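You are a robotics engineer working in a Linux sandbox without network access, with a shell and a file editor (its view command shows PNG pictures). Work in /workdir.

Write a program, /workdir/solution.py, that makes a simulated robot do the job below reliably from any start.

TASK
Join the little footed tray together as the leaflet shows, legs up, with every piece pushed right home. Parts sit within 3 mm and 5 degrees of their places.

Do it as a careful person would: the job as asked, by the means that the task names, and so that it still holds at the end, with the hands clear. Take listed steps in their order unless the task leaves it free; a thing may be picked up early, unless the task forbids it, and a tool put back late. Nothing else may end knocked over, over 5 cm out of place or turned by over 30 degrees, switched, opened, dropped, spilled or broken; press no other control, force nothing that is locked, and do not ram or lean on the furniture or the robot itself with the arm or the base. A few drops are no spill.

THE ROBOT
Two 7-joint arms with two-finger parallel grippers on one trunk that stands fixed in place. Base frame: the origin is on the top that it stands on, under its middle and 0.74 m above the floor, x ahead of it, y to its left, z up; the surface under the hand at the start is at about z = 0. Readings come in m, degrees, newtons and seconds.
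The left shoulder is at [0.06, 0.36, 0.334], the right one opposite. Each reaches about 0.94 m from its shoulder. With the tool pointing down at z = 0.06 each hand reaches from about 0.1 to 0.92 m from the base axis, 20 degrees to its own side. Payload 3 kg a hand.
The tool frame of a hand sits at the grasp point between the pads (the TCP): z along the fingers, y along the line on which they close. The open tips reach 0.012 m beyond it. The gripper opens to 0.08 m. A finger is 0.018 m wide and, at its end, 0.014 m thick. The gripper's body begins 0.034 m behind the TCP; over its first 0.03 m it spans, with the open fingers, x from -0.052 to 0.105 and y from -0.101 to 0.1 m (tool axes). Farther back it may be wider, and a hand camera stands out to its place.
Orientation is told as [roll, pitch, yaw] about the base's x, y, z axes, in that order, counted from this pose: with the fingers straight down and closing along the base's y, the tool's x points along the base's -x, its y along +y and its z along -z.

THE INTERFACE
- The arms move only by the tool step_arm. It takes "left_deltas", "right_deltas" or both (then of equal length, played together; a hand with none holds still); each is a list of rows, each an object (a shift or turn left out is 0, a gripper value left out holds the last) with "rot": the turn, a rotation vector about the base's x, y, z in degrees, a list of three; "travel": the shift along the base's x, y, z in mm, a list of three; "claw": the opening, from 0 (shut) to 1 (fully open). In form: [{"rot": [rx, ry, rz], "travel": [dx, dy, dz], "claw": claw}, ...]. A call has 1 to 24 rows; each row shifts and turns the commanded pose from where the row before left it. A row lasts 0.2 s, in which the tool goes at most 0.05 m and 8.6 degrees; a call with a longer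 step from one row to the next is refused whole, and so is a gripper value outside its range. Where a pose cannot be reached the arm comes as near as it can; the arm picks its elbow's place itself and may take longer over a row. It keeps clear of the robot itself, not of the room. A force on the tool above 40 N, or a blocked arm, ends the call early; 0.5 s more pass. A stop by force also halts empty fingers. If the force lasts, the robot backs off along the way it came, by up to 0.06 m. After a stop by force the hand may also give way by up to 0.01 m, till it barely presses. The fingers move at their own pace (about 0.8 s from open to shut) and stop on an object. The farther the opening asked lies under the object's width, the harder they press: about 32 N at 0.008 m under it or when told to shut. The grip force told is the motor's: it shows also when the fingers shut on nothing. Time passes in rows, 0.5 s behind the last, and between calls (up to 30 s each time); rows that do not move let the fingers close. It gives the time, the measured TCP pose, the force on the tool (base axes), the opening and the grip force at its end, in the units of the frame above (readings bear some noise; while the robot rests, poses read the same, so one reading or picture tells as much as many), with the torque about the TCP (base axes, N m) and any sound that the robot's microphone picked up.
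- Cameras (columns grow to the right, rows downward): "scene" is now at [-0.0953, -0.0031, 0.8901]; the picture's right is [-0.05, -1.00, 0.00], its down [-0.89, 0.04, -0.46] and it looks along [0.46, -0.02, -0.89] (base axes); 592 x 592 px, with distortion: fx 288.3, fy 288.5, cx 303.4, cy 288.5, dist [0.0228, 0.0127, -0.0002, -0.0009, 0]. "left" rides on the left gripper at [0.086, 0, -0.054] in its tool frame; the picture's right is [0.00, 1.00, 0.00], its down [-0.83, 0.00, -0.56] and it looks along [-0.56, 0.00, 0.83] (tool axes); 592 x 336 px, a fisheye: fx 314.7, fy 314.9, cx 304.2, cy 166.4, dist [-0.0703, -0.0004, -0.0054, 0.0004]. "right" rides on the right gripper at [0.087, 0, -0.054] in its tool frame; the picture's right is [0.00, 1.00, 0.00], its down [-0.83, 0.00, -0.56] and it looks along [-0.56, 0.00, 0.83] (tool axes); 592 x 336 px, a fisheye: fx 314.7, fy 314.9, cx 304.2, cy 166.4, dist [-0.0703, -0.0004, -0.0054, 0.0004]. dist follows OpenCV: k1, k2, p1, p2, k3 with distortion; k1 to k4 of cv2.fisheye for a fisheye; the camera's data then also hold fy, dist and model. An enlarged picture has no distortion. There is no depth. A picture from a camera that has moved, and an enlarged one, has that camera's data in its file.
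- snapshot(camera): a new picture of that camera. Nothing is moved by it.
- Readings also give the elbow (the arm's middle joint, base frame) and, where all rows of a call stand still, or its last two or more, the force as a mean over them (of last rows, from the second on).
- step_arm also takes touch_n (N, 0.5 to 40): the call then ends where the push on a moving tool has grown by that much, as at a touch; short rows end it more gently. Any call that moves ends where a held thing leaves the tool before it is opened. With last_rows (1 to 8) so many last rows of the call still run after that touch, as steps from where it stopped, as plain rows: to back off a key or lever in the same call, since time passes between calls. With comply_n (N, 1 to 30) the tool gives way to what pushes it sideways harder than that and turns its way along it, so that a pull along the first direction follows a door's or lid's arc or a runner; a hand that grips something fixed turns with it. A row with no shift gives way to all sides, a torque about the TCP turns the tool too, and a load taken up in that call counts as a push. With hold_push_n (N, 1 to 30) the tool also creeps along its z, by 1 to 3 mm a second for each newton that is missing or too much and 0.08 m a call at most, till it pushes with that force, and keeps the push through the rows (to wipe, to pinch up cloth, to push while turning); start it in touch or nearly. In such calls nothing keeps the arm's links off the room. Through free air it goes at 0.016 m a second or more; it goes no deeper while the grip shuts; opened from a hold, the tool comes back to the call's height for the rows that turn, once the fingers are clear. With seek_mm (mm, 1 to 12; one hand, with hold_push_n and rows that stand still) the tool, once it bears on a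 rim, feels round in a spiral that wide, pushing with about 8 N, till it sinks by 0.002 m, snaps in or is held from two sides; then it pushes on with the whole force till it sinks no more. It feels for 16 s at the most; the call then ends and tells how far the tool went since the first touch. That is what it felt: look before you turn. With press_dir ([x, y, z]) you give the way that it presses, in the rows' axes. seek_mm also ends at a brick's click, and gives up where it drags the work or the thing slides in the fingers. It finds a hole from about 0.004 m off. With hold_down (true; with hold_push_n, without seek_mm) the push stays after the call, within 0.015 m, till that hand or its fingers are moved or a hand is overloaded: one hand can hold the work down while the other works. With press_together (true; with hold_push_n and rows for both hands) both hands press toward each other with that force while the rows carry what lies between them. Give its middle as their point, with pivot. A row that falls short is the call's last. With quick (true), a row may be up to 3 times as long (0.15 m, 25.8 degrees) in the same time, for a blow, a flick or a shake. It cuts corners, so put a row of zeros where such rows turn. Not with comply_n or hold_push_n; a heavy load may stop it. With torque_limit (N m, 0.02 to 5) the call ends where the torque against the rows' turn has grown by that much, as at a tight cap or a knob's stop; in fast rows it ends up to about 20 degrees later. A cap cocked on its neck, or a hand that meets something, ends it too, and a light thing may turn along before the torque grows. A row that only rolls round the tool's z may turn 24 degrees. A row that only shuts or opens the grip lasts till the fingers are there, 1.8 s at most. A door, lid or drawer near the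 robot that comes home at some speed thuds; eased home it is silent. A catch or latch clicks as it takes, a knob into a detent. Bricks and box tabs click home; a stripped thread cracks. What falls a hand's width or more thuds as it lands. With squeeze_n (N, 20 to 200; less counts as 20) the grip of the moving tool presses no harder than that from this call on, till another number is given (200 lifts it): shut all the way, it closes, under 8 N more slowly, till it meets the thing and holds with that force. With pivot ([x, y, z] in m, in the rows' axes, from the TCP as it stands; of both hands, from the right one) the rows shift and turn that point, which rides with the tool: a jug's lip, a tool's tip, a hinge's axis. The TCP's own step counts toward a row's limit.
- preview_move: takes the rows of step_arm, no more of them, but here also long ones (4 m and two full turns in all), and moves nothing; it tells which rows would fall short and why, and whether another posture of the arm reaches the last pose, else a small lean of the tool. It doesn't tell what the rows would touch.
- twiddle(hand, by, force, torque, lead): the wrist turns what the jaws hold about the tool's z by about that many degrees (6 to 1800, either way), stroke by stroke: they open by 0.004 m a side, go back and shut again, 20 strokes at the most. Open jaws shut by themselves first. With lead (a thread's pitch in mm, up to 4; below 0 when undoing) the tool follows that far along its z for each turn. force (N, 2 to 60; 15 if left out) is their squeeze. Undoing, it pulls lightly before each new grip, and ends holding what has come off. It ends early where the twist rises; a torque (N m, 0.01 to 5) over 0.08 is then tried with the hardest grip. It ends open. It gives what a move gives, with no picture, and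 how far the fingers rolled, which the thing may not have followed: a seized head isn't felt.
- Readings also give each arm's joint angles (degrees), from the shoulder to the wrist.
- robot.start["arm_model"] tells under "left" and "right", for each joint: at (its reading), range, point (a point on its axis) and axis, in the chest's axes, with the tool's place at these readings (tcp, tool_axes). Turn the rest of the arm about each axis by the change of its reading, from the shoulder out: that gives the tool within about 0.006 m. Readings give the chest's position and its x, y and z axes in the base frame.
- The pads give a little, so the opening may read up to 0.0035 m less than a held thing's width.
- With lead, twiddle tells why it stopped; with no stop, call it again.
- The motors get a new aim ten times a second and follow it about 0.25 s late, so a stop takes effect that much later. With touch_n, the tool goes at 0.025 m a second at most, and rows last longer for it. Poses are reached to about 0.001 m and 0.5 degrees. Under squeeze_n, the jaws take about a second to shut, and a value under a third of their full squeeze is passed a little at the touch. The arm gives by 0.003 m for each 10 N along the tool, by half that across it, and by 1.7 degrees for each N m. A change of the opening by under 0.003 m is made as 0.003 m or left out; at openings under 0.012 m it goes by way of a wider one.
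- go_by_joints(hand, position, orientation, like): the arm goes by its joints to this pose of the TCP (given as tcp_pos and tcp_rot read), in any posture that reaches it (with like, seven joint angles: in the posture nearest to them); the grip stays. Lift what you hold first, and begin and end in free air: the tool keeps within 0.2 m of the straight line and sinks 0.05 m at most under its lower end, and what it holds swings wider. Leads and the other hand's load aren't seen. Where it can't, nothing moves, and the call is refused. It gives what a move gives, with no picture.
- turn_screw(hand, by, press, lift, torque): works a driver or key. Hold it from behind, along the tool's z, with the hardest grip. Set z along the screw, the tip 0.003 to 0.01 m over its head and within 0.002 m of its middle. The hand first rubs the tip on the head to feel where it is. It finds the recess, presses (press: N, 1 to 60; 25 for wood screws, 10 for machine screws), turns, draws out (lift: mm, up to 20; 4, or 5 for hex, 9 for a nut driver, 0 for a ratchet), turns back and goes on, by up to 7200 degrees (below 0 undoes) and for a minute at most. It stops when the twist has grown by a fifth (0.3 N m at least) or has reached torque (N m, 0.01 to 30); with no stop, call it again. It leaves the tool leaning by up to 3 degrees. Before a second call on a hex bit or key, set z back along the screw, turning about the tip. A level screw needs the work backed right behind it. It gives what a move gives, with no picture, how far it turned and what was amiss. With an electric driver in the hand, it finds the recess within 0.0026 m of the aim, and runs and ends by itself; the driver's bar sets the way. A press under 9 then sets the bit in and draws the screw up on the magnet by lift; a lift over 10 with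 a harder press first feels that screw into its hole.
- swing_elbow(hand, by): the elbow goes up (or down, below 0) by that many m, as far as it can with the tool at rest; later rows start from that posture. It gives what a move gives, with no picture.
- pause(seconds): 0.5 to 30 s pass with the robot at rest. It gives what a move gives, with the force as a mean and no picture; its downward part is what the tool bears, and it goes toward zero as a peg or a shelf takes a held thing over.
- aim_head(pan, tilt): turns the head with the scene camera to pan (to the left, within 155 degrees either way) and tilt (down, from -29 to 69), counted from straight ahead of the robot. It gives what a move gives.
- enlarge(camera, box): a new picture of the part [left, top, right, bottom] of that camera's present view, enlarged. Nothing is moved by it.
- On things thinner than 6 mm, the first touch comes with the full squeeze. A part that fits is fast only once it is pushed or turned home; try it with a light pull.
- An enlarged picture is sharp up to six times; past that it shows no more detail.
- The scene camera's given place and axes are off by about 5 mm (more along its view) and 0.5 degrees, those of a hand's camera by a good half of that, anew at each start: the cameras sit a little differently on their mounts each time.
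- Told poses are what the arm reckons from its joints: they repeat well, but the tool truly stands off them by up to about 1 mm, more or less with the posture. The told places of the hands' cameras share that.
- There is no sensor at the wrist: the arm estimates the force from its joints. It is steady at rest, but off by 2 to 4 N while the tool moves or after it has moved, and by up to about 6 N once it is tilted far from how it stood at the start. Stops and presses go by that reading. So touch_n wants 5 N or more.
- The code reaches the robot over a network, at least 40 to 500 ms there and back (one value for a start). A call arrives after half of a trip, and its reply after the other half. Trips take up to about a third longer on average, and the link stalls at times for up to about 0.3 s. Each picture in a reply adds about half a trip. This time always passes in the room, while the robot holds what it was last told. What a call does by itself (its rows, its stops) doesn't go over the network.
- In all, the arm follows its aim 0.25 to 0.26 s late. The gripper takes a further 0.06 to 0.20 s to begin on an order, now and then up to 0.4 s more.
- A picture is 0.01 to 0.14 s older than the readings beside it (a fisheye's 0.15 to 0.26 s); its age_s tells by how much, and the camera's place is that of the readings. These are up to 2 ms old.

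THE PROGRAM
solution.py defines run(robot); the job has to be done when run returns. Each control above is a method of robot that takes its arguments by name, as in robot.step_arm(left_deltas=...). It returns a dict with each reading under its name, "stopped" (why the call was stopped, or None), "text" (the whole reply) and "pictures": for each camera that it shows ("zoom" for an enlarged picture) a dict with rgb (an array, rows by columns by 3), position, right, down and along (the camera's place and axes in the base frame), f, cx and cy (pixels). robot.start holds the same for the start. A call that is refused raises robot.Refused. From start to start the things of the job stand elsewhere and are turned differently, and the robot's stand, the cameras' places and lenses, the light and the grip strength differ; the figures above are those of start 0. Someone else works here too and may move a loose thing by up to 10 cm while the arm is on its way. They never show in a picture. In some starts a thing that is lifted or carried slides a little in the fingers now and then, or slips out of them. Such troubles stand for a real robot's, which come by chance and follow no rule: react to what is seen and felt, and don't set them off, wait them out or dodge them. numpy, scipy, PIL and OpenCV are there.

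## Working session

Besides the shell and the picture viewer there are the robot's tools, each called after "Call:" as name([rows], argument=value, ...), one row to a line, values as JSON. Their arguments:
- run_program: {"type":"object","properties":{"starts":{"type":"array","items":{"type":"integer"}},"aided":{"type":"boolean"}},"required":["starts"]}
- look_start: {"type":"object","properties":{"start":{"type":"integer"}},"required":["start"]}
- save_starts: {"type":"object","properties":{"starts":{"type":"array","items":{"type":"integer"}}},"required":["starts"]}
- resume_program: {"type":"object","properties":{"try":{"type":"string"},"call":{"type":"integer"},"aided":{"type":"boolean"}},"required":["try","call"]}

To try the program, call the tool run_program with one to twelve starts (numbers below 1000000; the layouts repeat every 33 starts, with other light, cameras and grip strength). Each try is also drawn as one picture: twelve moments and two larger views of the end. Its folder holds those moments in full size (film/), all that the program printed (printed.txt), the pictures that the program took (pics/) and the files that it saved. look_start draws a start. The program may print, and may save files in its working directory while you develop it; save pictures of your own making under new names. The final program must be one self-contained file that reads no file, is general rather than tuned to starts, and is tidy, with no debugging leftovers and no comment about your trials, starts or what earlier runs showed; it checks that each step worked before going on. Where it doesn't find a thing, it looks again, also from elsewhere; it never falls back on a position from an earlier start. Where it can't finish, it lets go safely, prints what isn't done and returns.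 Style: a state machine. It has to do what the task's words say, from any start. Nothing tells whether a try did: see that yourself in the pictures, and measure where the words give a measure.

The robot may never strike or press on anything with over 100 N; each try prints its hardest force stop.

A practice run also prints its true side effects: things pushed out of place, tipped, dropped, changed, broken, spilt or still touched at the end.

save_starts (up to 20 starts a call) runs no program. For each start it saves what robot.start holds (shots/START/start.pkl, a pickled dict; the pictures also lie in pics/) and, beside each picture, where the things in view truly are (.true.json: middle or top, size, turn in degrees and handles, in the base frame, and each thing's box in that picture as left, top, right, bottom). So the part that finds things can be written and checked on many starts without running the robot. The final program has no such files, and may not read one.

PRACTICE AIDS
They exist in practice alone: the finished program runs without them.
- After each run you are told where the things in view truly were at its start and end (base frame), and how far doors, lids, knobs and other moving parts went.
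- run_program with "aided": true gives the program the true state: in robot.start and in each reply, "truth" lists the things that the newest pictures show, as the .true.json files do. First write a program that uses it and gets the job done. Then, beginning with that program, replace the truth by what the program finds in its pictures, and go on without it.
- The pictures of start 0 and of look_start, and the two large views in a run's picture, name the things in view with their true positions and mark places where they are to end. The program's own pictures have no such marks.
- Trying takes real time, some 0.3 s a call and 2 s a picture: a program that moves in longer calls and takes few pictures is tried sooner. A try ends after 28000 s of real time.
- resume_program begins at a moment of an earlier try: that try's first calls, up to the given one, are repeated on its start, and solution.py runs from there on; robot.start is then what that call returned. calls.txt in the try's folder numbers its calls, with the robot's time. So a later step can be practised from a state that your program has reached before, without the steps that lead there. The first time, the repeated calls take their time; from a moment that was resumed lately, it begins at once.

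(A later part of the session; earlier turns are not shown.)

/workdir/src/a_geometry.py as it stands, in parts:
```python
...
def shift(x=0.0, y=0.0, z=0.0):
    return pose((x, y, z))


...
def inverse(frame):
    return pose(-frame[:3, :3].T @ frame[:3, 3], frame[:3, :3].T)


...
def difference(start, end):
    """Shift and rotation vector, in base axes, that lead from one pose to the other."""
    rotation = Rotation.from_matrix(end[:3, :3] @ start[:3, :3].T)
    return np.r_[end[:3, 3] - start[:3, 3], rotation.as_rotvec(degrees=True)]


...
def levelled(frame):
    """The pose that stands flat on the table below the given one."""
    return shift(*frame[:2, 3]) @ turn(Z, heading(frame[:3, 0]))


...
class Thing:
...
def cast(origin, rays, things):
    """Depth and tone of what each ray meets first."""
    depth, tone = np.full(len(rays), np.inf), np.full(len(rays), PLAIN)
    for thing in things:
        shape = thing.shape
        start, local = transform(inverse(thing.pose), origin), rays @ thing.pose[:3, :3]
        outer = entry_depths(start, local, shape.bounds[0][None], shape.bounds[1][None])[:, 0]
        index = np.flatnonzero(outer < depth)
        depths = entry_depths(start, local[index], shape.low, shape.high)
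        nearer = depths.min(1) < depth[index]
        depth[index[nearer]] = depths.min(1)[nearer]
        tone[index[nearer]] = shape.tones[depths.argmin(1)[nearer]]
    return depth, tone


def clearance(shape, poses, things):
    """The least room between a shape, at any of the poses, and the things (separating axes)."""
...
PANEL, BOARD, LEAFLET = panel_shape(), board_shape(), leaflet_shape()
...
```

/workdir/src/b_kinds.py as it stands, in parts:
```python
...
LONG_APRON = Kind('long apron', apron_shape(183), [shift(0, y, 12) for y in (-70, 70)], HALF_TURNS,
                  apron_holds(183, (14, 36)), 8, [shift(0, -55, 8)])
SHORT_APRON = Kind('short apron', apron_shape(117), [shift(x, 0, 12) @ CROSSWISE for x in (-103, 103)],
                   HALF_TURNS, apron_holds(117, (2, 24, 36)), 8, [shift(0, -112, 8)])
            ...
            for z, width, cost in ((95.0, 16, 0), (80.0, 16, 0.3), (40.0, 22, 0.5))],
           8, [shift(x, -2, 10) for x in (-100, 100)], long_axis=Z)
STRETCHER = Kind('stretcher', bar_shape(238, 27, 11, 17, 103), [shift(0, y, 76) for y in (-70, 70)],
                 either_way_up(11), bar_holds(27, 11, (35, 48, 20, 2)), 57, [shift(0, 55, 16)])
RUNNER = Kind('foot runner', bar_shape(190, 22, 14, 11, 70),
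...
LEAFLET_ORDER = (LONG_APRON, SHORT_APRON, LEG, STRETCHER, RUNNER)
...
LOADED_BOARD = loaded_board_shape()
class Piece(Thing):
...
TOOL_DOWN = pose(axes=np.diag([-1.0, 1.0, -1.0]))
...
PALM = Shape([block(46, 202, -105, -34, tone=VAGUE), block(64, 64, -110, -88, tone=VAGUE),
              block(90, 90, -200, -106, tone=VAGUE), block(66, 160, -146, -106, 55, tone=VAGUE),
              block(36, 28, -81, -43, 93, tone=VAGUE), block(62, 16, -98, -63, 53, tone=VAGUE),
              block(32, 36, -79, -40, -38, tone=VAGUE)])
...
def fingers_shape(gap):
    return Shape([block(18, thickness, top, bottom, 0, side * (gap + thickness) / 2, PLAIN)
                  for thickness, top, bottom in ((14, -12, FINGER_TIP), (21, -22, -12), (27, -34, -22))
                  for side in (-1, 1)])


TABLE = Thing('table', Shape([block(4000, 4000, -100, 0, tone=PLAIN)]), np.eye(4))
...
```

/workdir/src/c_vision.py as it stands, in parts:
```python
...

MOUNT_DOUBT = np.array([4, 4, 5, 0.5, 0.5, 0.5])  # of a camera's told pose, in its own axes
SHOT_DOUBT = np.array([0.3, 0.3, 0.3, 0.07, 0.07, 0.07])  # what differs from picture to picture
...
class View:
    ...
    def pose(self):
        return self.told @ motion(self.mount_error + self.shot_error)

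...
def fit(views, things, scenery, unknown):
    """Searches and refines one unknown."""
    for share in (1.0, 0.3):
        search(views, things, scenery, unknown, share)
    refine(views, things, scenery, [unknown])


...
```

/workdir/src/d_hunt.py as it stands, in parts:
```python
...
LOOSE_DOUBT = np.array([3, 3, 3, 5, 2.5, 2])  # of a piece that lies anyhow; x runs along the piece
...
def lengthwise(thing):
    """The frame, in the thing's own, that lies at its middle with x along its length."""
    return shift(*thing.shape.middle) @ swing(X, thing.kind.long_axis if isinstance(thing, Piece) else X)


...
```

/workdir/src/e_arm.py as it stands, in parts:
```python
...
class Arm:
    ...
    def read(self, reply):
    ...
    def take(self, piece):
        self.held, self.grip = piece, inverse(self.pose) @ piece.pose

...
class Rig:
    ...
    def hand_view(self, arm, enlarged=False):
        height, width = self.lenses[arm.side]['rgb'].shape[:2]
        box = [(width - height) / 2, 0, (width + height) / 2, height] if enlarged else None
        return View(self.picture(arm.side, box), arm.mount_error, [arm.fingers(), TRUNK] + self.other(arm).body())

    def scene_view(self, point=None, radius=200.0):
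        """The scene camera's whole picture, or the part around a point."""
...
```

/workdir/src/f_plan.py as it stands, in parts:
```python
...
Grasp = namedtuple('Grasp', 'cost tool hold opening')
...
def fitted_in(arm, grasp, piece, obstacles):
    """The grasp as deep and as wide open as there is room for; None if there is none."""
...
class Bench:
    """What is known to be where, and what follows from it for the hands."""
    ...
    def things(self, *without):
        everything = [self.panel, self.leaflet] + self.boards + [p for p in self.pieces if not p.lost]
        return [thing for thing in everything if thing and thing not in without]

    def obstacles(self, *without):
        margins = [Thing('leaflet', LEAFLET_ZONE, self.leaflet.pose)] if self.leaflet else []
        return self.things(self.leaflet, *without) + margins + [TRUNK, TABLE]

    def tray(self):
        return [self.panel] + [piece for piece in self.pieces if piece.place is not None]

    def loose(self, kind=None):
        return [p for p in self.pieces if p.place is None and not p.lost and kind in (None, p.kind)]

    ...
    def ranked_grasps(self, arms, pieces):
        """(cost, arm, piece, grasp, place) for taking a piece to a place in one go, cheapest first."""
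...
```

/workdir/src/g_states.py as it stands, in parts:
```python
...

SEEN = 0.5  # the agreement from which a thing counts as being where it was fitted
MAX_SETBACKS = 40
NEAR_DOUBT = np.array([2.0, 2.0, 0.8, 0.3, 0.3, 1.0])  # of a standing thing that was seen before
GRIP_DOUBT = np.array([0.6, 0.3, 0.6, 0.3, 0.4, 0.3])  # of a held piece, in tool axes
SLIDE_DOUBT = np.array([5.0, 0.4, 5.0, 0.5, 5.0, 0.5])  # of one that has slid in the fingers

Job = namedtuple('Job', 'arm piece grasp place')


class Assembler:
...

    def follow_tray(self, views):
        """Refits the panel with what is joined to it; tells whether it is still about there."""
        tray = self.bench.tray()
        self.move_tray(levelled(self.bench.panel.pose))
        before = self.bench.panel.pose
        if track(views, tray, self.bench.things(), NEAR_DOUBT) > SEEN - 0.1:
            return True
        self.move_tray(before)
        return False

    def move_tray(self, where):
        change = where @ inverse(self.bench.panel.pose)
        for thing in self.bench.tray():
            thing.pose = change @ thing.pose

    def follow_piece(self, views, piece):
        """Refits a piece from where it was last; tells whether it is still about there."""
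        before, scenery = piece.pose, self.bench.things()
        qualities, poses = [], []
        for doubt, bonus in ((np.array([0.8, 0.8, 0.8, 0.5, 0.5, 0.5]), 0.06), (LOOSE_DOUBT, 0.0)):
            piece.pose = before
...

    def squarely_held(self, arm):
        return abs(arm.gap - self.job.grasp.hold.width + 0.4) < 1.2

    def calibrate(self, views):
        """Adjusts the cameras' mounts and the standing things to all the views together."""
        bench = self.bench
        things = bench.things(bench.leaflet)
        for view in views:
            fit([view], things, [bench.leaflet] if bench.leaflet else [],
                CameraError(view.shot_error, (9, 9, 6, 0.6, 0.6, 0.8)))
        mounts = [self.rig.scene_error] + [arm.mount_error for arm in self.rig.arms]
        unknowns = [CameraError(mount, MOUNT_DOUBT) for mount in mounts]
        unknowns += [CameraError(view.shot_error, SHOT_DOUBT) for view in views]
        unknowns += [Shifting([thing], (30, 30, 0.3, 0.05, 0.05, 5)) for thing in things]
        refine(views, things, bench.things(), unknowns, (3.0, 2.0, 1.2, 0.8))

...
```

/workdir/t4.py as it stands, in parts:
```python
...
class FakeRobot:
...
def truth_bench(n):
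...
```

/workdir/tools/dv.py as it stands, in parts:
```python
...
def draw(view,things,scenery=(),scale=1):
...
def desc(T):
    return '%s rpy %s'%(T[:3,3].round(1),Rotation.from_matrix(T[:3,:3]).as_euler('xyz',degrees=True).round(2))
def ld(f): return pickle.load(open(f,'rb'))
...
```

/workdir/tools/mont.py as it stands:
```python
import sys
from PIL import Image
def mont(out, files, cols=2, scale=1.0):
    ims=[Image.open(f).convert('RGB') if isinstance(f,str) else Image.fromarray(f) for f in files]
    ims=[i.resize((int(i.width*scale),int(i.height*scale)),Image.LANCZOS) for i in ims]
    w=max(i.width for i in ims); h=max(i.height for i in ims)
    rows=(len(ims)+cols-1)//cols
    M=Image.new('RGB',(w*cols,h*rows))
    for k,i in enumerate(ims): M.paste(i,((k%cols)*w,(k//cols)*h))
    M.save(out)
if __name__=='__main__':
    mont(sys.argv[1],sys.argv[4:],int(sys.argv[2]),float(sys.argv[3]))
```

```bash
            raise Trouble(f'the {piece.name} does not look home')
        print(f'Joined a {piece.name}.')
        return self.choose

    def let_go(self, arm):
        arm.held = arm.grip = None
        arm.set_opening(arm.gap + 14)
        arm.feel(arm.aim @ shift(z=-35), force=15)
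        arm.go([arm.aim @ shift(z=-45)], FULL_OPENING)

    def hand_over(self):
        """Passes the piece to the other hand, which takes it the way it has to go in."""
        giver, piece = self.job.arm, self.job.piece
        taker = self.rig.other(giver)
        for where, grasp in itertools.islice(self.bench.handovers(giver, taker, piece, giver.grip, giver.gap), 6):
            if self.can_go(giver, where @ inverse(giver.grip)) and self.can_go(taker, grasp.tool @ shift(z=-90), grasp.tool):
                break
        else:
            return self.set_down
        self.travel(giver, where @ inverse(giver.grip))
        self.travel(taker, grasp.tool @ shift(z=-90), FULL_OPENING)
        if not self.follow_held([self.rig.hand_view(giver), self.rig.hand_view(taker)], giver):
            raise Trouble(f'the {piece.name} is not in the fingers as it was')
        grasp = grasp._replace(tool=piece.pose @ inverse(where) @ grasp.tool)
        taker.go([grasp.tool @ shift(z=-60)], grasp.opening)
        self.job = Job(taker, piece, grasp, None)
        self.close_on(taker, piece, grasp)
        self.let_go(giver)
        self.park(giver)
        return self.carry

    def set_down(self):
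        """Lays the held piece on a free spot of the table."""
        arm, piece = self.job.arm, self.job.piece
        for tool in itertools.islice(self.bench.free_spots(arm, piece, arm.grip, arm.gap), 5):
            if self.can_go(arm, shift(z=30) @ tool, tool):
                self.travel(arm, shift(z=30) @ tool)
                arm.feel(shift(z=-4) @ tool, step=3.0, force=6)
                self.let_go(arm)
                self.focus = piece.middle
                return self.search
        raise Trouble(f'there is no spot for the {piece.name}')

    def recover(self):
        """After a setback: goes on with what is still held, else backs off and looks again."""
        for arm in self.rig.arms:
            if arm.held and arm.empty:
                self.focus, arm.held.lost, arm.held = arm.held.middle, True, None
            if not arm.held and (apart(arm.pose, arm.home) > 5).any():
                arm.feel(arm.aim @ shift(z=-50), force=20)
        if not self.bench.pieces:
            self.bench = Bench()
            return self.survey
        return self.carry if self.job and self.job.arm.held else self.search

    def inspect(self):
        """Looks at the whole tray from three sides."""
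        views = self.look_around(self.bench.panel.middle + 50 * Z, 380)
        self.follow_tray(views)
        self.review(views)
        return self.choose if self.bench.next_kind() else self.finish

    def finish(self):
        """Takes the hands away and reports."""
        self.park(*self.rig.arms)
        missing = Counter(kind.name for kind in LEAFLET_ORDER for _ in {seat.place for seat in self.bench.seats(kind)})
        print('Not joined: ' + ', '.join(f'{n} x {name}' for name, n in missing.items()) if missing else 'The tray is joined.')


def run(robot):
    Assembler(robot).run()
EOF
cat > src/z_dev.py <<'EOF'


# ======== development hooks (not part of the final program) ========
import pickle, time, traceback, builtins
np.set_printoptions(precision=1, suppress=True, linewidth=200)
LOG = dict(pics=[], events=[])
DEV = {}
def _d(T):
    return '%s %s' % (T[:3, 3].round(1), Rotation.from_matrix(T[:3, :3]).as_euler('xyz', degrees=True).round(1))
def _world(A):
    b = A.bench
    return [(t.name, t.pose.copy(), getattr(t, 'place', None), getattr(t, 'lost', False), t.shape is LOADED_BOARD) for t in [b.panel, b.leaflet] + b.boards + b.pieces if t]
def _wrap(obj, name, after):
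    f = getattr(obj, name)
    def g(*a, **k):
        r = f(*a, **k); after(r, *a, **k); return r
    setattr(obj, name, g)
def _hooks(A):
    rig = A.rig; G = globals(); n = [0]
    def pic(p, camera, box=None):
        LOG['pics'].append(dict(camera=camera, box=box, picture=p, state=DEV.get('state'), world=_world(A), mounts=[a.mount_error.copy() for a in rig.arms] + [rig.scene_error.copy()],
            arms=[(a.pose, a.gap, a.elbow, a.held and A.bench.pieces.index(a.held), a.grip) for a in rig.arms], truth=DEV.get('truth')))
        print('   pic', len(LOG['pics']) - 1, camera)
    _wrap(rig, 'picture', pic)
    def call(r, control, **k):
        n[0] += 1
        if r.get('truth'): DEV['truth'] = r['truth']
        if 'clock' in r: DEV['clock'] = r['clock']
        if control == 'step_arm':
            a = rig.arms['right_deltas' in k]
            known = ('clock', 'left_', 'right_', 'chest', 'head')
            extra = [l for l in r['text'].split('\n') if l and not l.startswith(known)]
            if 'touch_n' in k or extra or DEV.get('state') in ('insert', 'grasp'):
                print('    %s %s F%s gap %.1f %s' % (a.side[0], _d(a.pose @ TOOL_DOWN), a.force, a.gap, ' | '.join(extra)[:230]))
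    _wrap(rig, 'call', call)
    for a in rig.arms:
        _wrap(a, 'reaches', lambda r, stops, a=a: r or print('   unreachable', a.side, [a.polar(s).round() for s in stops], a.strain(stops).round(2)))
    tr = G['track']
    def track(views, things, scenery, doubt, frame=None):
        t = things[0]; f = shift(*t.middle) if frame is None else frame; p = t.pose
        q = tr(views, things, scenery, doubt, frame)
        if not DEV.get('hunting'): print('   track', t.name, 'q %.2f' % q, difference(np.eye(4), inverse(f) @ t.pose @ inverse(p) @ f), 'sd', doubt[0])
        return q
    G['track'] = track
    hu = G['hunt']
    def hunt(views, thing, *a, **k):
        DEV['hunting'] = 1; t0 = time.time(); q = hu(views, thing, *a, **k); DEV['hunting'] = 0
        print('   hunt', thing.name, 'q %.2f' % q, _d(thing.pose @ lengthwise(thing)), '%.1fs' % (time.time() - t0)); return q
    G['hunt'] = hunt
    _wrap(A, 'calibrate', lambda r, *a: print('   mounts', [np.round(m, 2).tolist() for m in [x.mount_error for x in rig.arms] + [rig.scene_error]]))
    def mis(r, piece):
        if np.abs(r[1]).max() < 15: print('   misfit', piece.name, 'xy %.1f z %.1f..%.1f' % (np.linalg.norm(r[1][:, :2], axis=1).max(), r[1][:, 2].min(), r[1][:, 2].max()))
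    _wrap(Bench, 'misfit', lambda r, b, piece: mis(r, piece))
    _wrap(A, 'height_left', lambda r, a: print('   height left %.1f' % r))
    for name in STATES:
        def mk(name, f):
            def g(*a):
                DEV['state'] = name; j = A.job
                print('[%s] t=%.0f cpu=%.0f' % (name, DEV.get('clock', 0), time.process_time() - DEV['t0']), ('%s %s cost %.2f open %d place %s' % (j.arm.side, j.piece.name, j.grasp.cost, j.grasp.opening, j.place)) if name == 'approach' else '')
                if DEV.get('stop') and DEV['stop'](A, name): return None
                return f(*a)
            return g
        if hasattr(A, name): setattr(A, name, mk(name, getattr(A, name)))
STATES = 'survey search choose approach grasp carry line_up insert release hand_over set_down recover inspect finish find_tray nudge'.split()
def run(robot):
    DEV.clear(); DEV['t0'] = time.process_time(); LOG['pics'].clear()
    out = open('log.txt', 'w'); tail = []
    def pr(*a, **k):
        s = ' '.join(str(x) for x in a); out.write(s + '\n'); out.flush()
        if s.startswith(('Setback', 'Not', 'The tray', 'Traceback')): tail.append(s)
    globals()['print'] = pr
    A = Assembler(robot); _hooks(A); globals().get('_setup', lambda A: 0)(A)
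    try:
        A.run()
    except Exception:
        pr(traceback.format_exc())
    LOG['world'] = _world(A); LOG['start'] = {k: v for k, v in robot.start.items() if k != 'pictures'}
    pickle.dump(LOG, open('log.pkl', 'wb'))
    builtins.print('\n'.join(tail[:6] + tail[6:][-2:]))
EOF
cat > build.sh <<'EOF'
#!/bin/bash
# build.sh [dev|final] [extra.py]
cd /workdir
if [ "$1" = final ]; then cat src/[a-y]_*.py > solution.py; else cat src/[a-y]_*.py src/z_dev.py $2 > solution.py; fi
python -c "import solution" && wc -l solution.py
EOF
chmod +x build.sh && ./build.sh
cat > t4.py <<'EOF'
exec(open('/workdir/tools/dv.py').read())
class FakeRobot:
    class Refused(Exception): pass
    def __init__(s,n): s.start=ld('shots/%d/start.pkl'%n)
def truth_bench(n):
    tr=json.load(open('shots/%d/pics/000_scene.true.json'%n))['things']; b=Bench()
    P=lambda t:shift(*np.array(t['centre'][:2])*1000)@turn(Z,t['yaw'])
    for t in tr:
        if 'panel' in t['name']: b.panel=Thing('panel',PANEL,P(t))
        if 'leaflet' in t['name']: b.leaflet=Thing('leaflet',LEAFLET,P(t))
        if 'board' in t['name']:
            b.boards.append(Thing('board',BOARD,P(t))); b.pieces+=[Piece(k,P(t)@w) for k in LEAFLET_ORDER for w in k.shelf]
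        if 'runner' in t['name']: b.pieces.append(Piece(RUNNER,shift(z=t['foot_top_z'][1]*1000-14)@P(t)))
    return b
if __name__=='__main__':
  for n in map(int,sys.argv[1:]):
    A=Assembler(FakeRobot(n)); A.bench=b=truth_bench(n); print('start',n)
    while b.next_kind() and b.loose(b.next_kind()):
        t=time.time(); j=next(A.jobs(A.rig.arms,b.loose(b.next_kind())),None)
        if not j: print('none'); break
        grip=inverse(j.grasp.tool)@j.piece.pose; seat=next(b.placements(j.arm,j.piece,grip,j.grasp.hold.width,j.place),None)
        if not seat: print('detour',j.piece.name); break
        end=b.panel.pose@seat.goal@inverse(grip)
        r=A.route(j.arm,shift(z=20)@j.grasp.tool,shift(z=j.piece.kind.entry+20)@end,j.piece,grip)
        print(j.arm.side,j.piece.name,'cost %.2f'%j.grasp.cost,'open',j.grasp.opening,inverse(grip)[:3,3].round(1),j.arm.polar(j.grasp.tool).round(),j.arm.polar(end).round(),j.arm.strain([j.grasp.tool,end]),'carry z %d'%r[0][2,3],'%.1fs'%(time.time()-t))
        j.piece.place=seat.place; j.piece.pose=b.panel.pose@seat.goal
EOF
python t4.py 0
```

```text
1704 solution.py
start 0
right long apron cost 0.00 open 28 [-14.   0.  24.] [573.  -1.  32.   0.   0.  92.] [612.  28.  36.   0.   0.  61.] [0. 0.] carry z 180 0.1s
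left long apron cost 0.00 open 28 [14.  0. 24.] [564. -10.  32.   0.   0. -86.] [573. -45.  36.   0.   0. -46.] [0. 0.] carry z 180 0.1s
left short apron cost 0.00 open 28 [ 2.  0. 24.] [622. -11.  32.   0.   0. -85.] [704. -48.  36.   0.   0.  47.] [0.   0.05] carry z 120 0.1s
right short apron cost 0.30 open 28 [-36.  -0.  24.] [631.  -2.  32.   0.   0.  93.] [595.  42.  36.   0.   0. -43.] [0. 0.] carry z 120 0.1s
left leg cost 0.00 open 36 [ 0.  0. 95.] [532. -23. 105.   0.   0.  17.] [515. -38. 107.   0.   0. -53.] [0. 0.] carry z 180 0.1s
right leg cost 0.00 open 36 [ 0.  0. 95.] [529.  12. 105.   0.   0. -11.] [447.  26. 107.   0.   0.  63.] [0. 0.] carry z 180 0.1s
right leg cost 0.00 open 36 [ 0.  0. 95.] [530. -10. 105.   0.   0. 101.] [575.  20. 107.   0.   0.  69.] [0. 0.] carry z 180 0.1s
left leg cost 0.00 open 36 [ 0.  0. 95.] [511.  -1. 105.   0.   0.  -5.] [632. -30. 107.   0.   0.  29.] [0. 0.] carry z 180 0.0s
right stretcher cost 0.15 open 47 [-48.   -0.    5.5] [466.  -5.  22.   0.   0.  96.] [596.  25.  82.   0.   0.  64.] [0. 0.] carry z 160 0.1s
left stretcher cost 0.15 open 47 [48.   0.   5.5] [452.  -7.  22.   0.   0. -89.] [550. -43.  82.   0.   0. -48.] [0. 0.] carry z 180 0.1s
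left foot runner cost 0.00 open 42 [ 4.  0. 17.] [359.  -8.  30.   0.   0. -94.] [ 575.  -34.  137.    0.    0. -147.] [0.2 0. ] carry z 160 0.1s
right foot runner cost 0.75 open 30 [46.  0. 14.] [347.  -7.  14.   0.   0.  91.] [468.  25. 134.   0.   0. -26.] [0.26 0.  ] carry z 180 0.1s
```

```bash
cd /workdir && wc -l src/* && cat > t5.py <<'EOF'
__name__='x'
exec(open('t4.py').read())
A=Assembler(FakeRobot(0)); A.bench=b=truth_bench(0)
for kind in (SHORT_APRON,STRETCHER):
  for c,arm,piece,g,place in b.ranked_grasps(A.rig.arms,b.loose(kind))[:14]:
    f=fitted_in(arm,g,piece,b.obstacles(piece))
    way=[g.tool@shift(z=-d) for d in (0,15,35,60,100)]
    print(round(c,2),arm.side,g.hold.point,place,bool(f),[(t.name,round(clearance(PALM,way,[t]),1)) for t in b.obstacles(piece) if clearance(PALM,way,[t])<6],[(t.name,round(clearance(fingers_shape(g.opening),way,[t]),1)) for t in b.obstacles(piece) if clearance(fingers_shape(g.opening),way,[t])<3])
EOF
python t5.py
```

```text
  266 src/a_geometry.py
  103 src/b_kinds.py
  259 src/c_vision.py
  141 src/d_hunt.py
  220 src/e_arm.py
  222 src/f_plan.py
  414 src/g_states.py
   79 src/z_dev.py
 1704 total
0.31 left [ 2.  0. 24.] 1 True [] []
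0.31 right [-2.  0. 24.] 0 True [] []
0.31 left [ 2.  0. 24.] 1 True [] []
0.31 right [-2.  0. 24.] 0 True [] []
0.46 right [-24.   0.  24.] 0 True [] []
0.47 left [24.  0. 24.] 1 True [] []
0.47 right [ 2.  0. 24.] 0 True [] []
0.47 right [ 2.  0. 24.] 0 True [] []
0.5 left [24.  0. 24.] 1 True [] []
0.5 right [-24.   0.  24.] 0 True [] []
0.59 left [-2.  0. 24.] 1 True [] []
0.59 left [-2.  0. 24.] 1 True [] []
0.62 right [-36.   0.  24.] 0 True [] []
0.62 left [36.  0. 24.] 1 True [] []
0.31 right [-35.    0.    5.5] 0 False [('leg', np.float64(-3.5))] [('board', np.float64(1.5))]
0.33 left [35.   0.   5.5] 1 False [('leg', np.float64(-3.5))] [('board', np.float64(1.5))]
0.46 right [-48.    0.    5.5] 0 False [('leg', np.float64(-3.5))] [('board', np.float64(1.5))]
0.48 left [48.   0.   5.5] 1 False [('leg', np.float64(-3.5))] [('board', np.float64(1.5))]
0.56 right [35.   0.   5.5] 0 False [('leg', np.float64(-3.5))] [('board', np.float64(1.5))]
0.58 right [-35.    0.    5.5] 1 False [('leg', np.float64(-3.5))] [('board', np.float64(1.5))]
0.61 right [-20.    0.    5.5] 0 False [('leg', np.float64(-3.5))] [('board', np.float64(1.5))]
0.63 left [20.   0.   5.5] 1 False [('leg', np.float64(-3.5))] [('board', np.float64(1.5))]
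0.63 right [-48.    0.    5.5] 1 False [('leg', np.float64(-3.5))] [('board', np.float64(1.5))]
0.65 right [-35.    0.    5.5] 0 False [('long apron', np.float64(5.0)), ('leg', np.float64(-17.9))] [('board', np.float64(-0.4))]
0.65 right [-35.    0.    5.5] 0 True [] [('board', np.float64(-0.4))]
0.68 left [35.   0.   5.5] 1 False [('long apron', np.float64(5.0)), ('leg', np.float64(-17.9))] [('board', np.float64(-0.4))]
0.68 left [35.   0.   5.5] 1 True [] [('board', np.float64(-0.4))]
0.69 right [-35.    0.    5.5] 1 False [('long apron', np.float64(5.0)), ('leg', np.float64(-17.9))] [('board', np.float64(-0.4))]
```

```bash
cd /workdir && sed -i 's/bar_holds(27, 11, (35, 48, 20, 2))/bar_holds(27, 11, (40, 50, 60, 2))/' src/b_kinds.py && ./build.sh
```

```text
1704 solution.py
```

Call:
run_program(starts=[0])

```text
start 0: the program ran to its end; ended at 988 s after 409 calls; force stops 0; side effects: none; picture: runs/014_start0/film.png
truly, at the start (base frame, m): footed tray panel middle [0.533, -0.062, 0.01], turned 89.0 degrees; square leg middle [0.578, -0.252, 0.07], turned 91.0 degrees; square leg middle [0.549, 0.153, 0.07], turned 84.0 degrees; square leg middle [0.582, -0.452, 0.07], turned 91.0 degrees; square leg middle [0.572, 0.352, 0.07], turned 84.0 degrees; long apron middle [0.633, -0.352, 0.028], turned 91.0 degrees; short apron middle [0.69, -0.351, 0.028], turned 91.0 degrees; long stretcher middle [0.523, -0.353, 0.022], turned 91.0 degrees; foot runner middle [0.41, -0.354, 0.007], turned -96.0 degrees; long apron middle [0.613, 0.247, 0.028], turned 84.0 degrees; short apron middle [0.67, 0.241, 0.028], turned 84.0 degrees; long stretcher middle [0.504, 0.259, 0.022], turned 84.0 degrees; foot runner middle [0.415, 0.306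, 0.014], turned 78.0 degrees; second footed tray board middle [0.559, 0.253, 0.009], turned 84.0 degrees; first footed tray board middle [0.578, -0.352, 0.009], turned 91.0 degrees; footed tray leaflet middle [0.192, 0.046, 0.133], turned 95.0 degrees
truly, at the end (base frame, m): footed tray panel middle [0.533, -0.062, 0.01], turned 89.0 degrees; square leg middle [0.579, -0.253, 0.07], turned 91.0 degrees; square leg middle [0.549, 0.153, 0.07], turned 84.0 degrees; square leg middle [0.582, -0.452, 0.07], turned 91.0 degrees; square leg middle [0.572, 0.352, 0.07], turned 84.0 degrees; long apron middle [0.679, -0.074, 0.02], turned 113.0 degrees; short apron middle [0.691, -0.351, 0.028], turned 91.0 degrees; long stretcher middle [0.524, -0.353, 0.022], turned 91.0 degrees; foot runner middle [0.41, -0.354, 0.007], turned -96.0 degrees; long apron middle [0.375, -0.028, 0.004], turned 66.0 degrees; short apron middle [0.67, 0.241, 0.028], turned 84.0 degrees; long stretcher middle [0.504, 0.259, 0.022], turned 84.0 degrees; foot runner middle [0.415, 0.306, 0.014], turned 78.0 degrees
Setback: the tray is not where it was.
Setback: the tray is not where it was.
Setback: the tray is not where it was.
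Setback: the tray is not where it was.
Setback: the tray is not where it was.
Setback: the tray is not where it was.
Setback: a long apron is not found.
Not joined: 2 x long apron, 2 x short apron, 4 x leg, 2 x stretcher, 2 x foot runner
```

```bash
cd /workdir && ls runs/014_start0 && head -90 runs/014_start0/log.txt | cut -c1-220
```

```text
calls.txt
film
film.png
log.pkl
log.txt
pics
printed.txt
solution.py
[survey] t=0 cpu=0 
    l [287.8 725.2 419.2] [-0.2  0.2 58. ] F[-1.3  0.8 -1.4] gap 80.0 left joints allow a turn about the tool's z of: [260.0, -120.0]
    l [288.2 724.9 419.2] [-0.1  0.2 58. ] F[-0.9  0.6 -1.3] gap 80.0 left joints allow a turn about the tool's z of: [260.0, -120.0]
    r [ 287.9 -724.5  420.2] [ -0.1   0.1 -58. ] F[-1.9 -0.9 -2.3] gap 80.0 right joints allow a turn about the tool's z of: [120.0, -260.0]
   pic 0 scene
   hunt panel q 0.53 [526.9 -61.6   9.2] [ 0. -0. 89.] 0.9s
   pic 1 scene
   hunt board q 0.79 [ 573.3 -351.6   62.3] [ 0.2  0.1 91.3] 1.5s
   hunt board q 0.78 [551.1 252.2  61. ] [ 0.2  0.3 83.7] 1.4s
   hunt leaflet q 0.63 [188.2  43.2 131.1] [-0.2 -0.1 95.2] 1.1s
    r [ 498.6 -206.6  299.8] [  0.3   0.  -75. ] F[ 0.2 -2.4 -0.3] gap 80.0 right joints allow a turn about the tool's z of: [30.0, -300.0]
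   pic 2 right
    r [ 462.9 -482.9  300.1] [-0.1  0.  60.2] F[-0.3 -1.2 -1.3] gap 80.0 right joints allow a turn about the tool's z of: [200.0, -180.0]
   pic 3 right
    r [ 683.4 -312.9  300. ] [  -0.     0.1 -165. ] F[-0.9 -1.8 -1.5] gap 80.0 right joints allow a turn about the tool's z of: [320.0, -20.0]
   pic 4 right
    r [ 425.  -676.2  386.4] [ 0.1 -0.3 10.7] F[ 0.4 -3.  -2.7] gap 80.0 right joints allow a turn about the tool's z of: [170.0, -200.0]
    r [ 288.3 -724.6  419.2] [  0.1  -0.1 -57.8] F[ 2.2 -1.8 -0.8] gap 80.0 right joints allow a turn about the tool's z of: [120.0, -260.0]
    l [441.2 125.  298.8] [ 0.   0.2 59.9] F[0.1 2.5 0.7] gap 80.0 left joints allow a turn about the tool's z of: [310.0, -70.0]
   pic 5 left
    l [477.2 401.1 299.2] [ -0.    0.2 -75.1] F[-0.1  0.6  0.3] gap 80.0 left joints allow a turn about the tool's z of: [170.0, -240.0]
   pic 6 left
    l [661.4 216.7 299.3] [  0.   -0.2 165.1] F[-1.1  1.7 -1.4] gap 80.0 left joints allow a turn about the tool's z of: [20.0, -330.0]
   pic 7 left
   mounts [[-1.52, -0.52, -0.85, -0.2, 0.32, -0.09], [-1.74, 4.45, 6.06, -0.3, 0.09, -0.09], [-0.47, -5.34, -1.59, 0.01, -0.02, 0.19]]
   track leaflet q 0.64 [ 5.4  1.1  0.1  0.1 -0.  -0.4] sd 6.0
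   track long apron q 0.80 [-0.   0.1  0.3  0.1 -0.1 -0. ] sd 0.8
   track long apron q 0.80 [-0.   0.1  0.3  0.1 -0.1 -0. ] sd 3.0
   track short apron q 0.78 [-0.  -0.1  0.2  0.2 -0.1  0. ] sd 0.8
   track short apron q 0.78 [-0.  -0.1  0.2  0.3 -0.1  0. ] sd 3.0
   track leg q 0.75 [-1.1  0.2  0.2  0.4  0.2 -0.1] sd 0.8
   track leg q 0.75 [-1.2  0.2  0.1  1.   0.1 -0.1] sd 3.0
   track leg q 0.75 [-1.   0.3 -0.   0.2  0.1 -0.2] sd 0.8
   track leg q 0.75 [-1.1  0.3 -0.   0.4  0.1 -0.2] sd 3.0
   track stretcher q 0.81 [ 0.1  0.2  0.3 -0.  -0.1  0. ] sd 0.8
   track stretcher q 0.81 [ 0.1  0.2  0.3 -0.2 -0.1  0. ] sd 3.0
   hunt foot runner q 0.81 [ 410.7 -355.     4.4] [ -0.9  -0.  -95.8] 2.6s
   track long apron q 0.75 [-0.1  0.1  0.4 -0.1  0.1 -0. ] sd 0.8
   track long apron q 0.75 [-0.1  0.1  0.5 -0.2  0.1 -0. ] sd 3.0
   track short apron q 0.74 [-0.1 -0.2  0.   0.  -0.  -0. ] sd 0.8
   track short apron q 0.74 [-0.1 -0.2  0.   0.  -0.  -0. ] sd 3.0
   track leg q 0.64 [-1.4  0.3  0.2  0.4 -0.2 -0. ] sd 0.8
   track leg q 0.65 [-1.5  0.2  0.2  1.3 -0.1  0. ] sd 3.0
   track leg q 0.66 [-1.2  0.2 -0.1 -0.5 -0.2 -0.1] sd 0.8
   track leg q 0.66 [-1.4  0.1 -0.1 -1.2 -0.2 -0. ] sd 3.0
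   track stretcher q 0.74 [-0.   0.2  0.1 -0.1 -0.   0. ] sd 0.8
   track stretcher q 0.74 [-0.   0.2  0.1 -0.4 -0.   0. ] sd 3.0
   hunt foot runner q 0.78 [415.1 305.9  10.2] [-19.1  -1.8  77.9] 2.5s
[choose] t=56 cpu=15 
    l [436.5 659.8 388.2] [ -0.2  -0.3 -10.6] F[0.4 1.8 0.3] gap 80.0 left joints allow a turn about the tool's z of: [200.0, -160.0]
    l [288.2 724.7 420.5] [ 0.  -0.1 58. ] F[0.2 0.8 1. ] gap 80.0 left joints allow a turn about the tool's z of: [260.0, -120.0]
[approach] t=74 cpu=15 right long apron cost 0.00 open 28 place 0
    r [ 634.7 -365.2  155.3] [ 0.2 -0.2 91. ] F[-0.7 -0.6 -1.1] gap 80.0 right joints allow a turn about the tool's z of: [250.0, -120.0]
   pic 8 right
   track long apron q 0.53 [ 0.2 -0.9  0.2  0.1 -0.1  0. ] sd 0.8
   track long apron q 0.53 [ 0.5 -0.8 -0.3  0.5 -0.3  0. ] sd 3.0
[grasp] t=79 cpu=15 
    r [ 635.3 -365.5  155.4] [ 0.2 -0.2 91. ] F[-1.1 -1.1 -0.9] gap 27.6 right joints allow a turn about the tool's z of: [250.0, -120.0]
    r [ 635.2 -365.6   29.3] [ 0.2 -0.2 91. ] F[ 0.1  0.5 -0.2] gap 27.6 right joints allow a turn about the tool's z of: [250.0, -150.0]
    r [ 635.1 -365.6   29.3] [ 0.2 -0.2 91. ] F[ 0.8  0.8 -0.1] gap 8.0 right joints allow a turn about the tool's z of: [250.0, -150.0]
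    r [ 635.5 -366.3   49.7] [ 0.2 -0.2 91. ] F[-1.5 -1.5 -1.8] gap 8.0 right joints allow a turn about the tool's z of: [250.0, -150.0]
[carry] t=91 cpu=15 
    r [603.5 -78.1  61.1] [-0.1 -0.3 88.7] F[-0.6 -3.5 -1.5] gap 8.0 right joints allow a turn about the tool's z of: [210.0, -180.0]
[line_up] t=96 cpu=15 
   pic 9 right
   track long apron q 0.69 [-0.7 -0.8  0.3 -0.1  0.1 -0.3] sd 0.6
   track long apron q 0.73 [ 0.4 -0.8  1.1 -0.2  3.  -0.3] sd 5.0
   track panel q 0.27 [ 1.  -0.6 -1.2 -0.2 -0.2 -0.2] sd 2.0
Setback: the tray is not where it was.
[recover] t=96 cpu=15 
[carry] t=96 cpu=15 
    r [602.7 -78.4  63.8] [-0.1 -0.3 88.7] F[-0.1 -0.5 -2.1] gap 8.0 right joints allow a turn about the tool's z of: [210.0, -180.0]
[line_up] t=98 cpu=15 
   pic 10 right
   track long apron q 0.76 [ 0.2 -0.1  0.  -0.   0.   0. ] sd 0.6
   track long apron q 0.75 [ 1.2 -0.   0.9 -0.   2.6  0. ] sd 5.0
   track panel q 0.26 [ 0.9 -0.6 -1.3 -0.2 -0.2 -0.1] sd 2.0
Setback: the tray is not where it was.
[recover] t=98 cpu=15 
[carry] t=98 cpu=15 
    r [602.7 -78.5  63.9] [-0.1 -0.3 88.7] F[ 0.  -0.4 -2.2] gap 8.0 right joints allow a turn about the tool's z of: [210.0, -180.0]
[line_up] t=100 cpu=15 
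   pic 11 right
   track long apron q 0.75 [ 0.  -0.  -0.2  0.   0.2  0.2] sd 0.6
   track long apron q 0.75 [ 1.1  0.   1.1 -0.   2.9  0. ] sd 5.0
   track panel q 0.28 [ 0.9 -0.6 -1.2 -0.1 -0.2 -0.1] sd 2.0
Setback: the tray is not where it was.
[recover] t=100 cpu=15 
[carry] t=100 cpu=15 
    r [602.7 -78.5  63.9] [-0.1 -0.3 88.7] F[ 0.  -0.5 -2.2] gap 8.0 right joints allow a turn about the tool's z of: [210.0, -180.0]
```

```bash
cd /workdir && cat >> tools/dv.py <<'EOF'
KINDS={k.name:k for k in LEAFLET_ORDER}
class FakeRobot:
    class Refused(Exception): pass
    def __init__(s,start): s.start=dict(start,pictures=ld('/workdir/shots/0/start.pkl')['pictures'])
_logs={}
def log_of(run):
    f=glob.glob('/workdir/runs/%s*/log.pkl'%run)[0]
    if f not in _logs: _logs[f]=ld(f)
    return _logs[f]
def bench_of(world):
    b=Bench()
    for name,T,place,lost,loaded in world:
        if name=='panel': b.panel=Thing(name,PANEL,T.copy())
        elif name=='leaflet': b.leaflet=Thing(name,LEAFLET,T.copy())
        elif name=='board': b.boards.append(Thing(name,LOADED_BOARD if loaded else BOARD,T.copy()))
        else:
            p=Piece(KINDS[name],T.copy()); p.place=place; p.lost=lost; b.pieces.append(p)
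    return b
def restore(run,i,wi=None,A=None):
    """Assembler and view as they were at picture i (world and mounts as at picture wi)"""
    L=log_of(run); e=L['pics'][i]; w=L['pics'][i if wi is None else wi]
    if A is None:
        A=Assembler(FakeRobot(L['start'])); A.bench=bench_of(w['world'])
        for m,x in zip([a.mount_error for a in A.rig.arms]+[A.rig.scene_error],w['mounts']): m[:]=x
    for a,(T,gap,el,held,grip) in zip(A.rig.arms,e['arms']):
        a.pose=a.aim=T; a.gap=gap; a.elbow=el; a.held=A.bench.pieces[held] if grip is not None and held is not None else None; a.grip=grip
    A.rig.picture=lambda *a:e['picture']
    v=A.rig.scene_view() if e['camera']=='scene' else A.rig.hand_view(A.rig.arms[e['camera']=='right'])
    return A,v
def show(run,ids,after=0,cols=2,scale=1,out='/workdir/view/a.png',dots=True):
    ims=[]
    for i in ids:
        A,v=restore(run,i,min(i+after,len(log_of(run)['pics'])-1)); ims.append(draw(v,A.bench.things() if dots and A.bench.things() else [TABLE],scale=scale))
    mont(out,ims,cols,1)
EOF
cat > tools/sh.py <<'EOF'
exec(open('/workdir/tools/dv.py').read())
# sh.py run after cols scale ids...   (after<0: no dots)
show(sys.argv[1],[int(x) for x in sys.argv[5:]],max(int(sys.argv[2]),0),int(sys.argv[3]),float(sys.argv[4]),dots=int(sys.argv[2])>=0)
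EOF
python tools/sh.py 014 0 1 1.7 8 11
```

```text
(no output)
```

View /workdir/view/a.png

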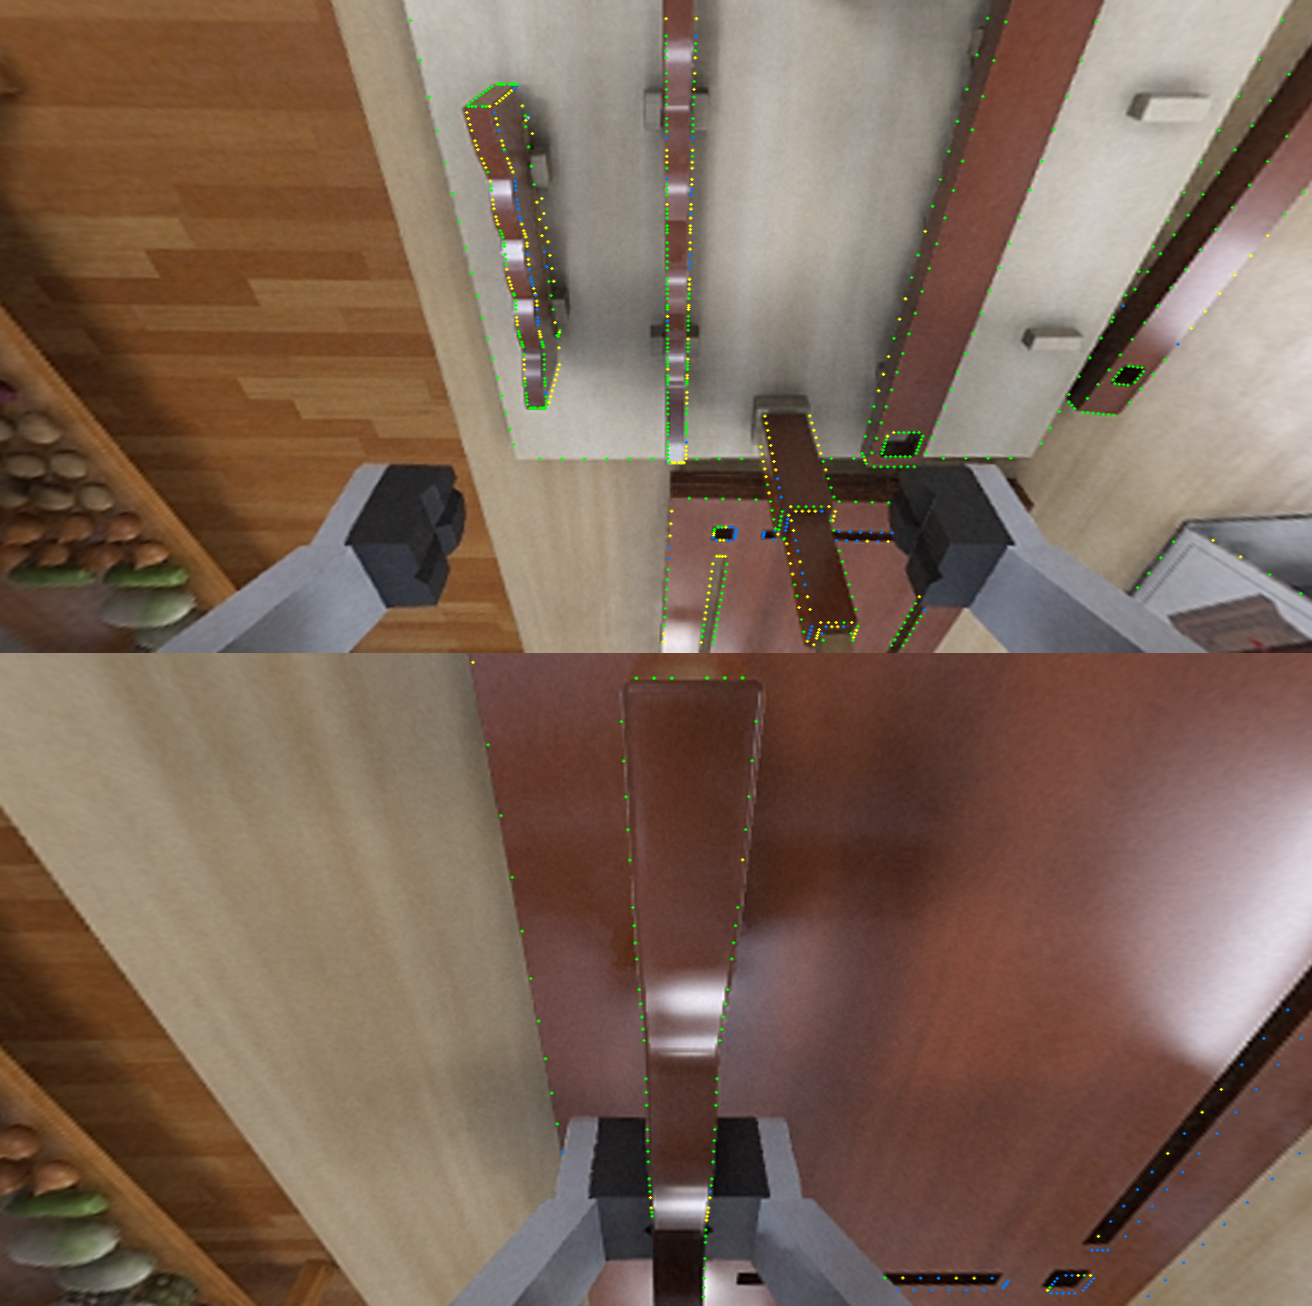

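```bash
cd /workdir && python - <<'EOF'
s=open('src/c_vision.py').read()
s+='''

def follow(views, things, scenery, doubts, frame=None):
    """Tracks things that have most likely stayed put: a wider doubt has to fit clearly better."""
    before, results = [thing.pose for thing in things], []
    for rank, doubt in enumerate(doubts):
        quality = track(views, things, scenery, doubt, frame)
        results.append((quality - 0.06 * rank, quality, [thing.pose for thing in things]))
        for thing, where in zip(things, before):
            thing.pose = where
    _, quality, poses = max(results, key=lambda result: result[0])
    for thing, where in zip(things, poses if quality > SEEN else before):
        thing.pose = where
    return quality > SEEN
'''
s=s.replace('''MOUNT_DOUBT =''','''SEEN = 0.45  # the agreement from which a thing counts as being where it was fitted
MOUNT_DOUBT =''',1)
open('src/c_vision.py','w').write(s)
s=open('src/g_states.py').read()
a=s.index('SEEN = 0.5'); b=s.index('Job = ')
s=s[:a]+'''MAX_SETBACKS = 40
# How far the tray, a lying piece (x along it) and a held piece (tool axes) may be off: most
# likely, and after a small push or slide.
TRAY_DOUBTS = np.array([[0.8, 0.8, 0.6, 0.12, 0.12, 0.25], [5, 5, 1.5, 0.3, 0.3, 2.5]])
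PIECE_DOUBTS = np.array([[0.8, 0.8, 0.8, 0.5, 0.4, 0.5], LOOSE_DOUBT])
GRIP_DOUBTS = np.array([[0.6, 0.4, 0.6, 0.3, 0.3, 0.3], [5, 0.5, 5, 0.5, 5, 0.5]])

'''+s[b:]
a=s.index('    def follow_tray'); b=s.index('    def squarely_held')
s=s[:a]+'''    def follow_tray(self, views):
        """Refits the panel with what is joined to it; tells whether it is still about there."""
        self.move_tray(levelled(self.bench.panel.pose))
        return follow(views, self.bench.tray(), self.bench.things(), TRAY_DOUBTS)

    def move_tray(self, where):
        change = where @ inverse(self.bench.panel.pose)
        for thing in self.bench.tray():
            thing.pose = change @ thing.pose

    def follow_piece(self, views, piece):
        return follow(views, [piece], self.bench.things(), PIECE_DOUBTS, piece.pose @ lengthwise(piece))

    def follow_held(self, views, arm):
        askew = np.array([0, 1.5, 0, 6, 0, 0]) * (not self.squarely_held(arm))
        seen = follow(views, [arm.held], self.bench.things(), GRIP_DOUBTS + askew, arm.pose)
        arm.take(arm.held)
        return seen

'''+s[b:]
s=s.replace('''        for view in views:
            fit([view], things''','''        for thing in things:
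            thing.pose = levelled(thing.pose)
        for view in views:
            fit([view], things''')
s=s.replace("(30, 30, 0.3, 0.05, 0.05, 5)","(30, 30, 0.05, 0.02, 0.02, 5)")
open('src/g_states.py','w').write(s)
s=open('src/b_kinds.py').read()
s=s.replace("[shift(x, -2, 10) for","[shift(x, -2, 9) for")
open('src/b_kinds.py','w').write(s)
s=open('src/z_dev.py').read()
s=s.replace("known = ('clock', 'left_', 'right_',","known = ('clock', 'left_', 'right_', 'left joints', 'right joints',")
s=s.replace("    A = Assembler(robot);","    globals()['MAX_SETBACKS'] = globals().get('_MAX', 6)\n    A = Assembler(robot);")
open('src/z_dev.py','w').write(s)
EOF
cat > t6.py <<'EOF'
exec(open('/workdir/tools/dv.py').read())
A,_=restore('014',7); vs=[restore('014',i,A=A)[1] for i in range(1,8)]
A.calibrate(vs); print([a.mount_error for a in A.rig.arms],A.rig.scene_error)
for t in A.bench.things(): print(t.name,desc(t.pose))
for v in vs: print(v.shot_error)
b=A.bench
for bd in b.boards:
    bd.shape=BOARD; b.pieces+=[Piece(k,bd.pose@w) for k in LEAFLET_ORDER for w in k.shelf]
_tr=track
def track(views, things, scenery, doubt, frame=None):
    t = things[0]; f = shift(*t.middle) if frame is None else frame; p = t.pose
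    q = _tr(views, things, scenery, doubt, frame)
    print('   track', t.name, 'q %.2f' % q, difference(np.eye(4), inverse(f) @ t.pose @ inverse(p) @ f), 'sd', doubt[0]); return q
for p in b.pieces[:5]: A.follow_piece(vs[1:4],p)
_,v8=restore('014',8,A=A); A.follow_piece([v8],b.pieces[0]); A.follow_tray([v8]); i1=draw(v8,b.things(),scale=1.7)
Tg=pose(np.array([635.1,-365.6,29.3]),Rotation.from_euler('xyz',[.2,-.2,91],degrees=True).as_matrix())@TOOL_DOWN
g=inverse(Tg)@b.pieces[0].pose
_,v=restore('014',11,A=A); a=A.rig.arms[1]; a.grip=g; a.held.pose=a.pose@g; print(desc(g)); A.job=Job(a,a.held,Grasp(0,0,LONG_APRON.holds[0],0),0)
A.follow_held([v],a); A.follow_tray([v])
mont('view/a.png',[i1,draw(v,b.things(),scale=1.7)],1,1)
EOF
python t6.py
```

```text
[array([-1.71,  1.2 , -3.54, -0.22,  0.35, -0.08]), array([-1.7 ,  5.35,  4.02, -0.37,  0.08, -0.06])] [ 0.42 -4.73 -3.78  0.12 -0.08  0.23]
panel [533.7 -62.2   0. ] rpy [-0.    0.   88.82]
leaflet [187.6  43.4  -0.4] rpy [-0.18 -0.1  95.22]
board [ 578.9 -352.8   -0. ] rpy [-0.02 -0.   91.05]
board [558.8 253.2  -0. ] rpy [-0.01 -0.   83.67]
[ 0.   -0.03 -0.01  0.   -0.    0.  ]
[ 0.14 -0.01  0.1  -0.01 -0.09 -0.05]
[-0.16 -0.17 -0.14  0.05  0.05  0.03]
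[ 0.01  0.21  0.05 -0.04  0.04  0.02]
[-0.09  0.03 -0.05 -0.01  0.07  0.08]
[ 0.17 -0.27  0.01  0.01 -0.03 -0.07]
[-0.09  0.25  0.03 -0.01 -0.04 -0.01]
   track long apron q 0.80 [-0.04  0.03  0.22  0.1  -0.06 -0.04] sd 0.8
   track long apron q 0.80 [-0.04  0.04  0.23  0.14 -0.07 -0.04] sd 3.0
   track short apron q 0.77 [-0.01 -0.11  0.11  0.21 -0.06  0.02] sd 0.8
   track short apron q 0.78 [-0.01 -0.09  0.11  0.35 -0.07  0.03] sd 3.0
   track leg q 0.75 [-0.38  0.16  0.19  0.46  0.15 -0.11] sd 0.8
   track leg q 0.75 [-0.39  0.15  0.16  1.13  0.13 -0.12] sd 3.0
   track leg q 0.75 [-0.41  0.28 -0.03  0.16  0.16 -0.19] sd 0.8
   track leg q 0.75 [-0.43  0.3  -0.02  0.4   0.18 -0.22] sd 3.0
   track stretcher q 0.81 [ 0.05  0.17  0.19 -0.04 -0.03  0.03] sd 0.8
   track stretcher q 0.81 [ 0.05  0.16  0.2  -0.2  -0.04  0.03] sd 3.0
   track long apron q 0.53 [ 0.09 -0.74  0.02  0.1  -0.03  0.03] sd 0.8
   track long apron q 0.53 [ 0.39 -0.63 -0.47  0.45 -0.2   0.01] sd 3.0
   track panel q 0.47 [ 0.43 -0.12  0.04  0.01  0.03  0.04] sd 0.8
   track panel q 0.48 [ 0.58 -0.46  0.29  0.02  0.06  0.05] sd 5.0
[-13.9   0.3  21.1] rpy [179.98  -0.11 179.96]
   track long apron q 0.74 [-0.23 -1.09 -0.02 -0.12  0.1  -0.14] sd 0.6
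   track long apron q 0.73 [ 0.99 -1.04  1.58 -0.2   2.92 -0.2 ] sd 5.0
   track panel q 0.28 [ 0.09 -0.36  0.75 -0.05 -0.01 -0.02] sd 0.8
   track panel q 0.31 [-0.2  -8.63  0.9  -0.12 -0.11  0.02] sd 5.0
```

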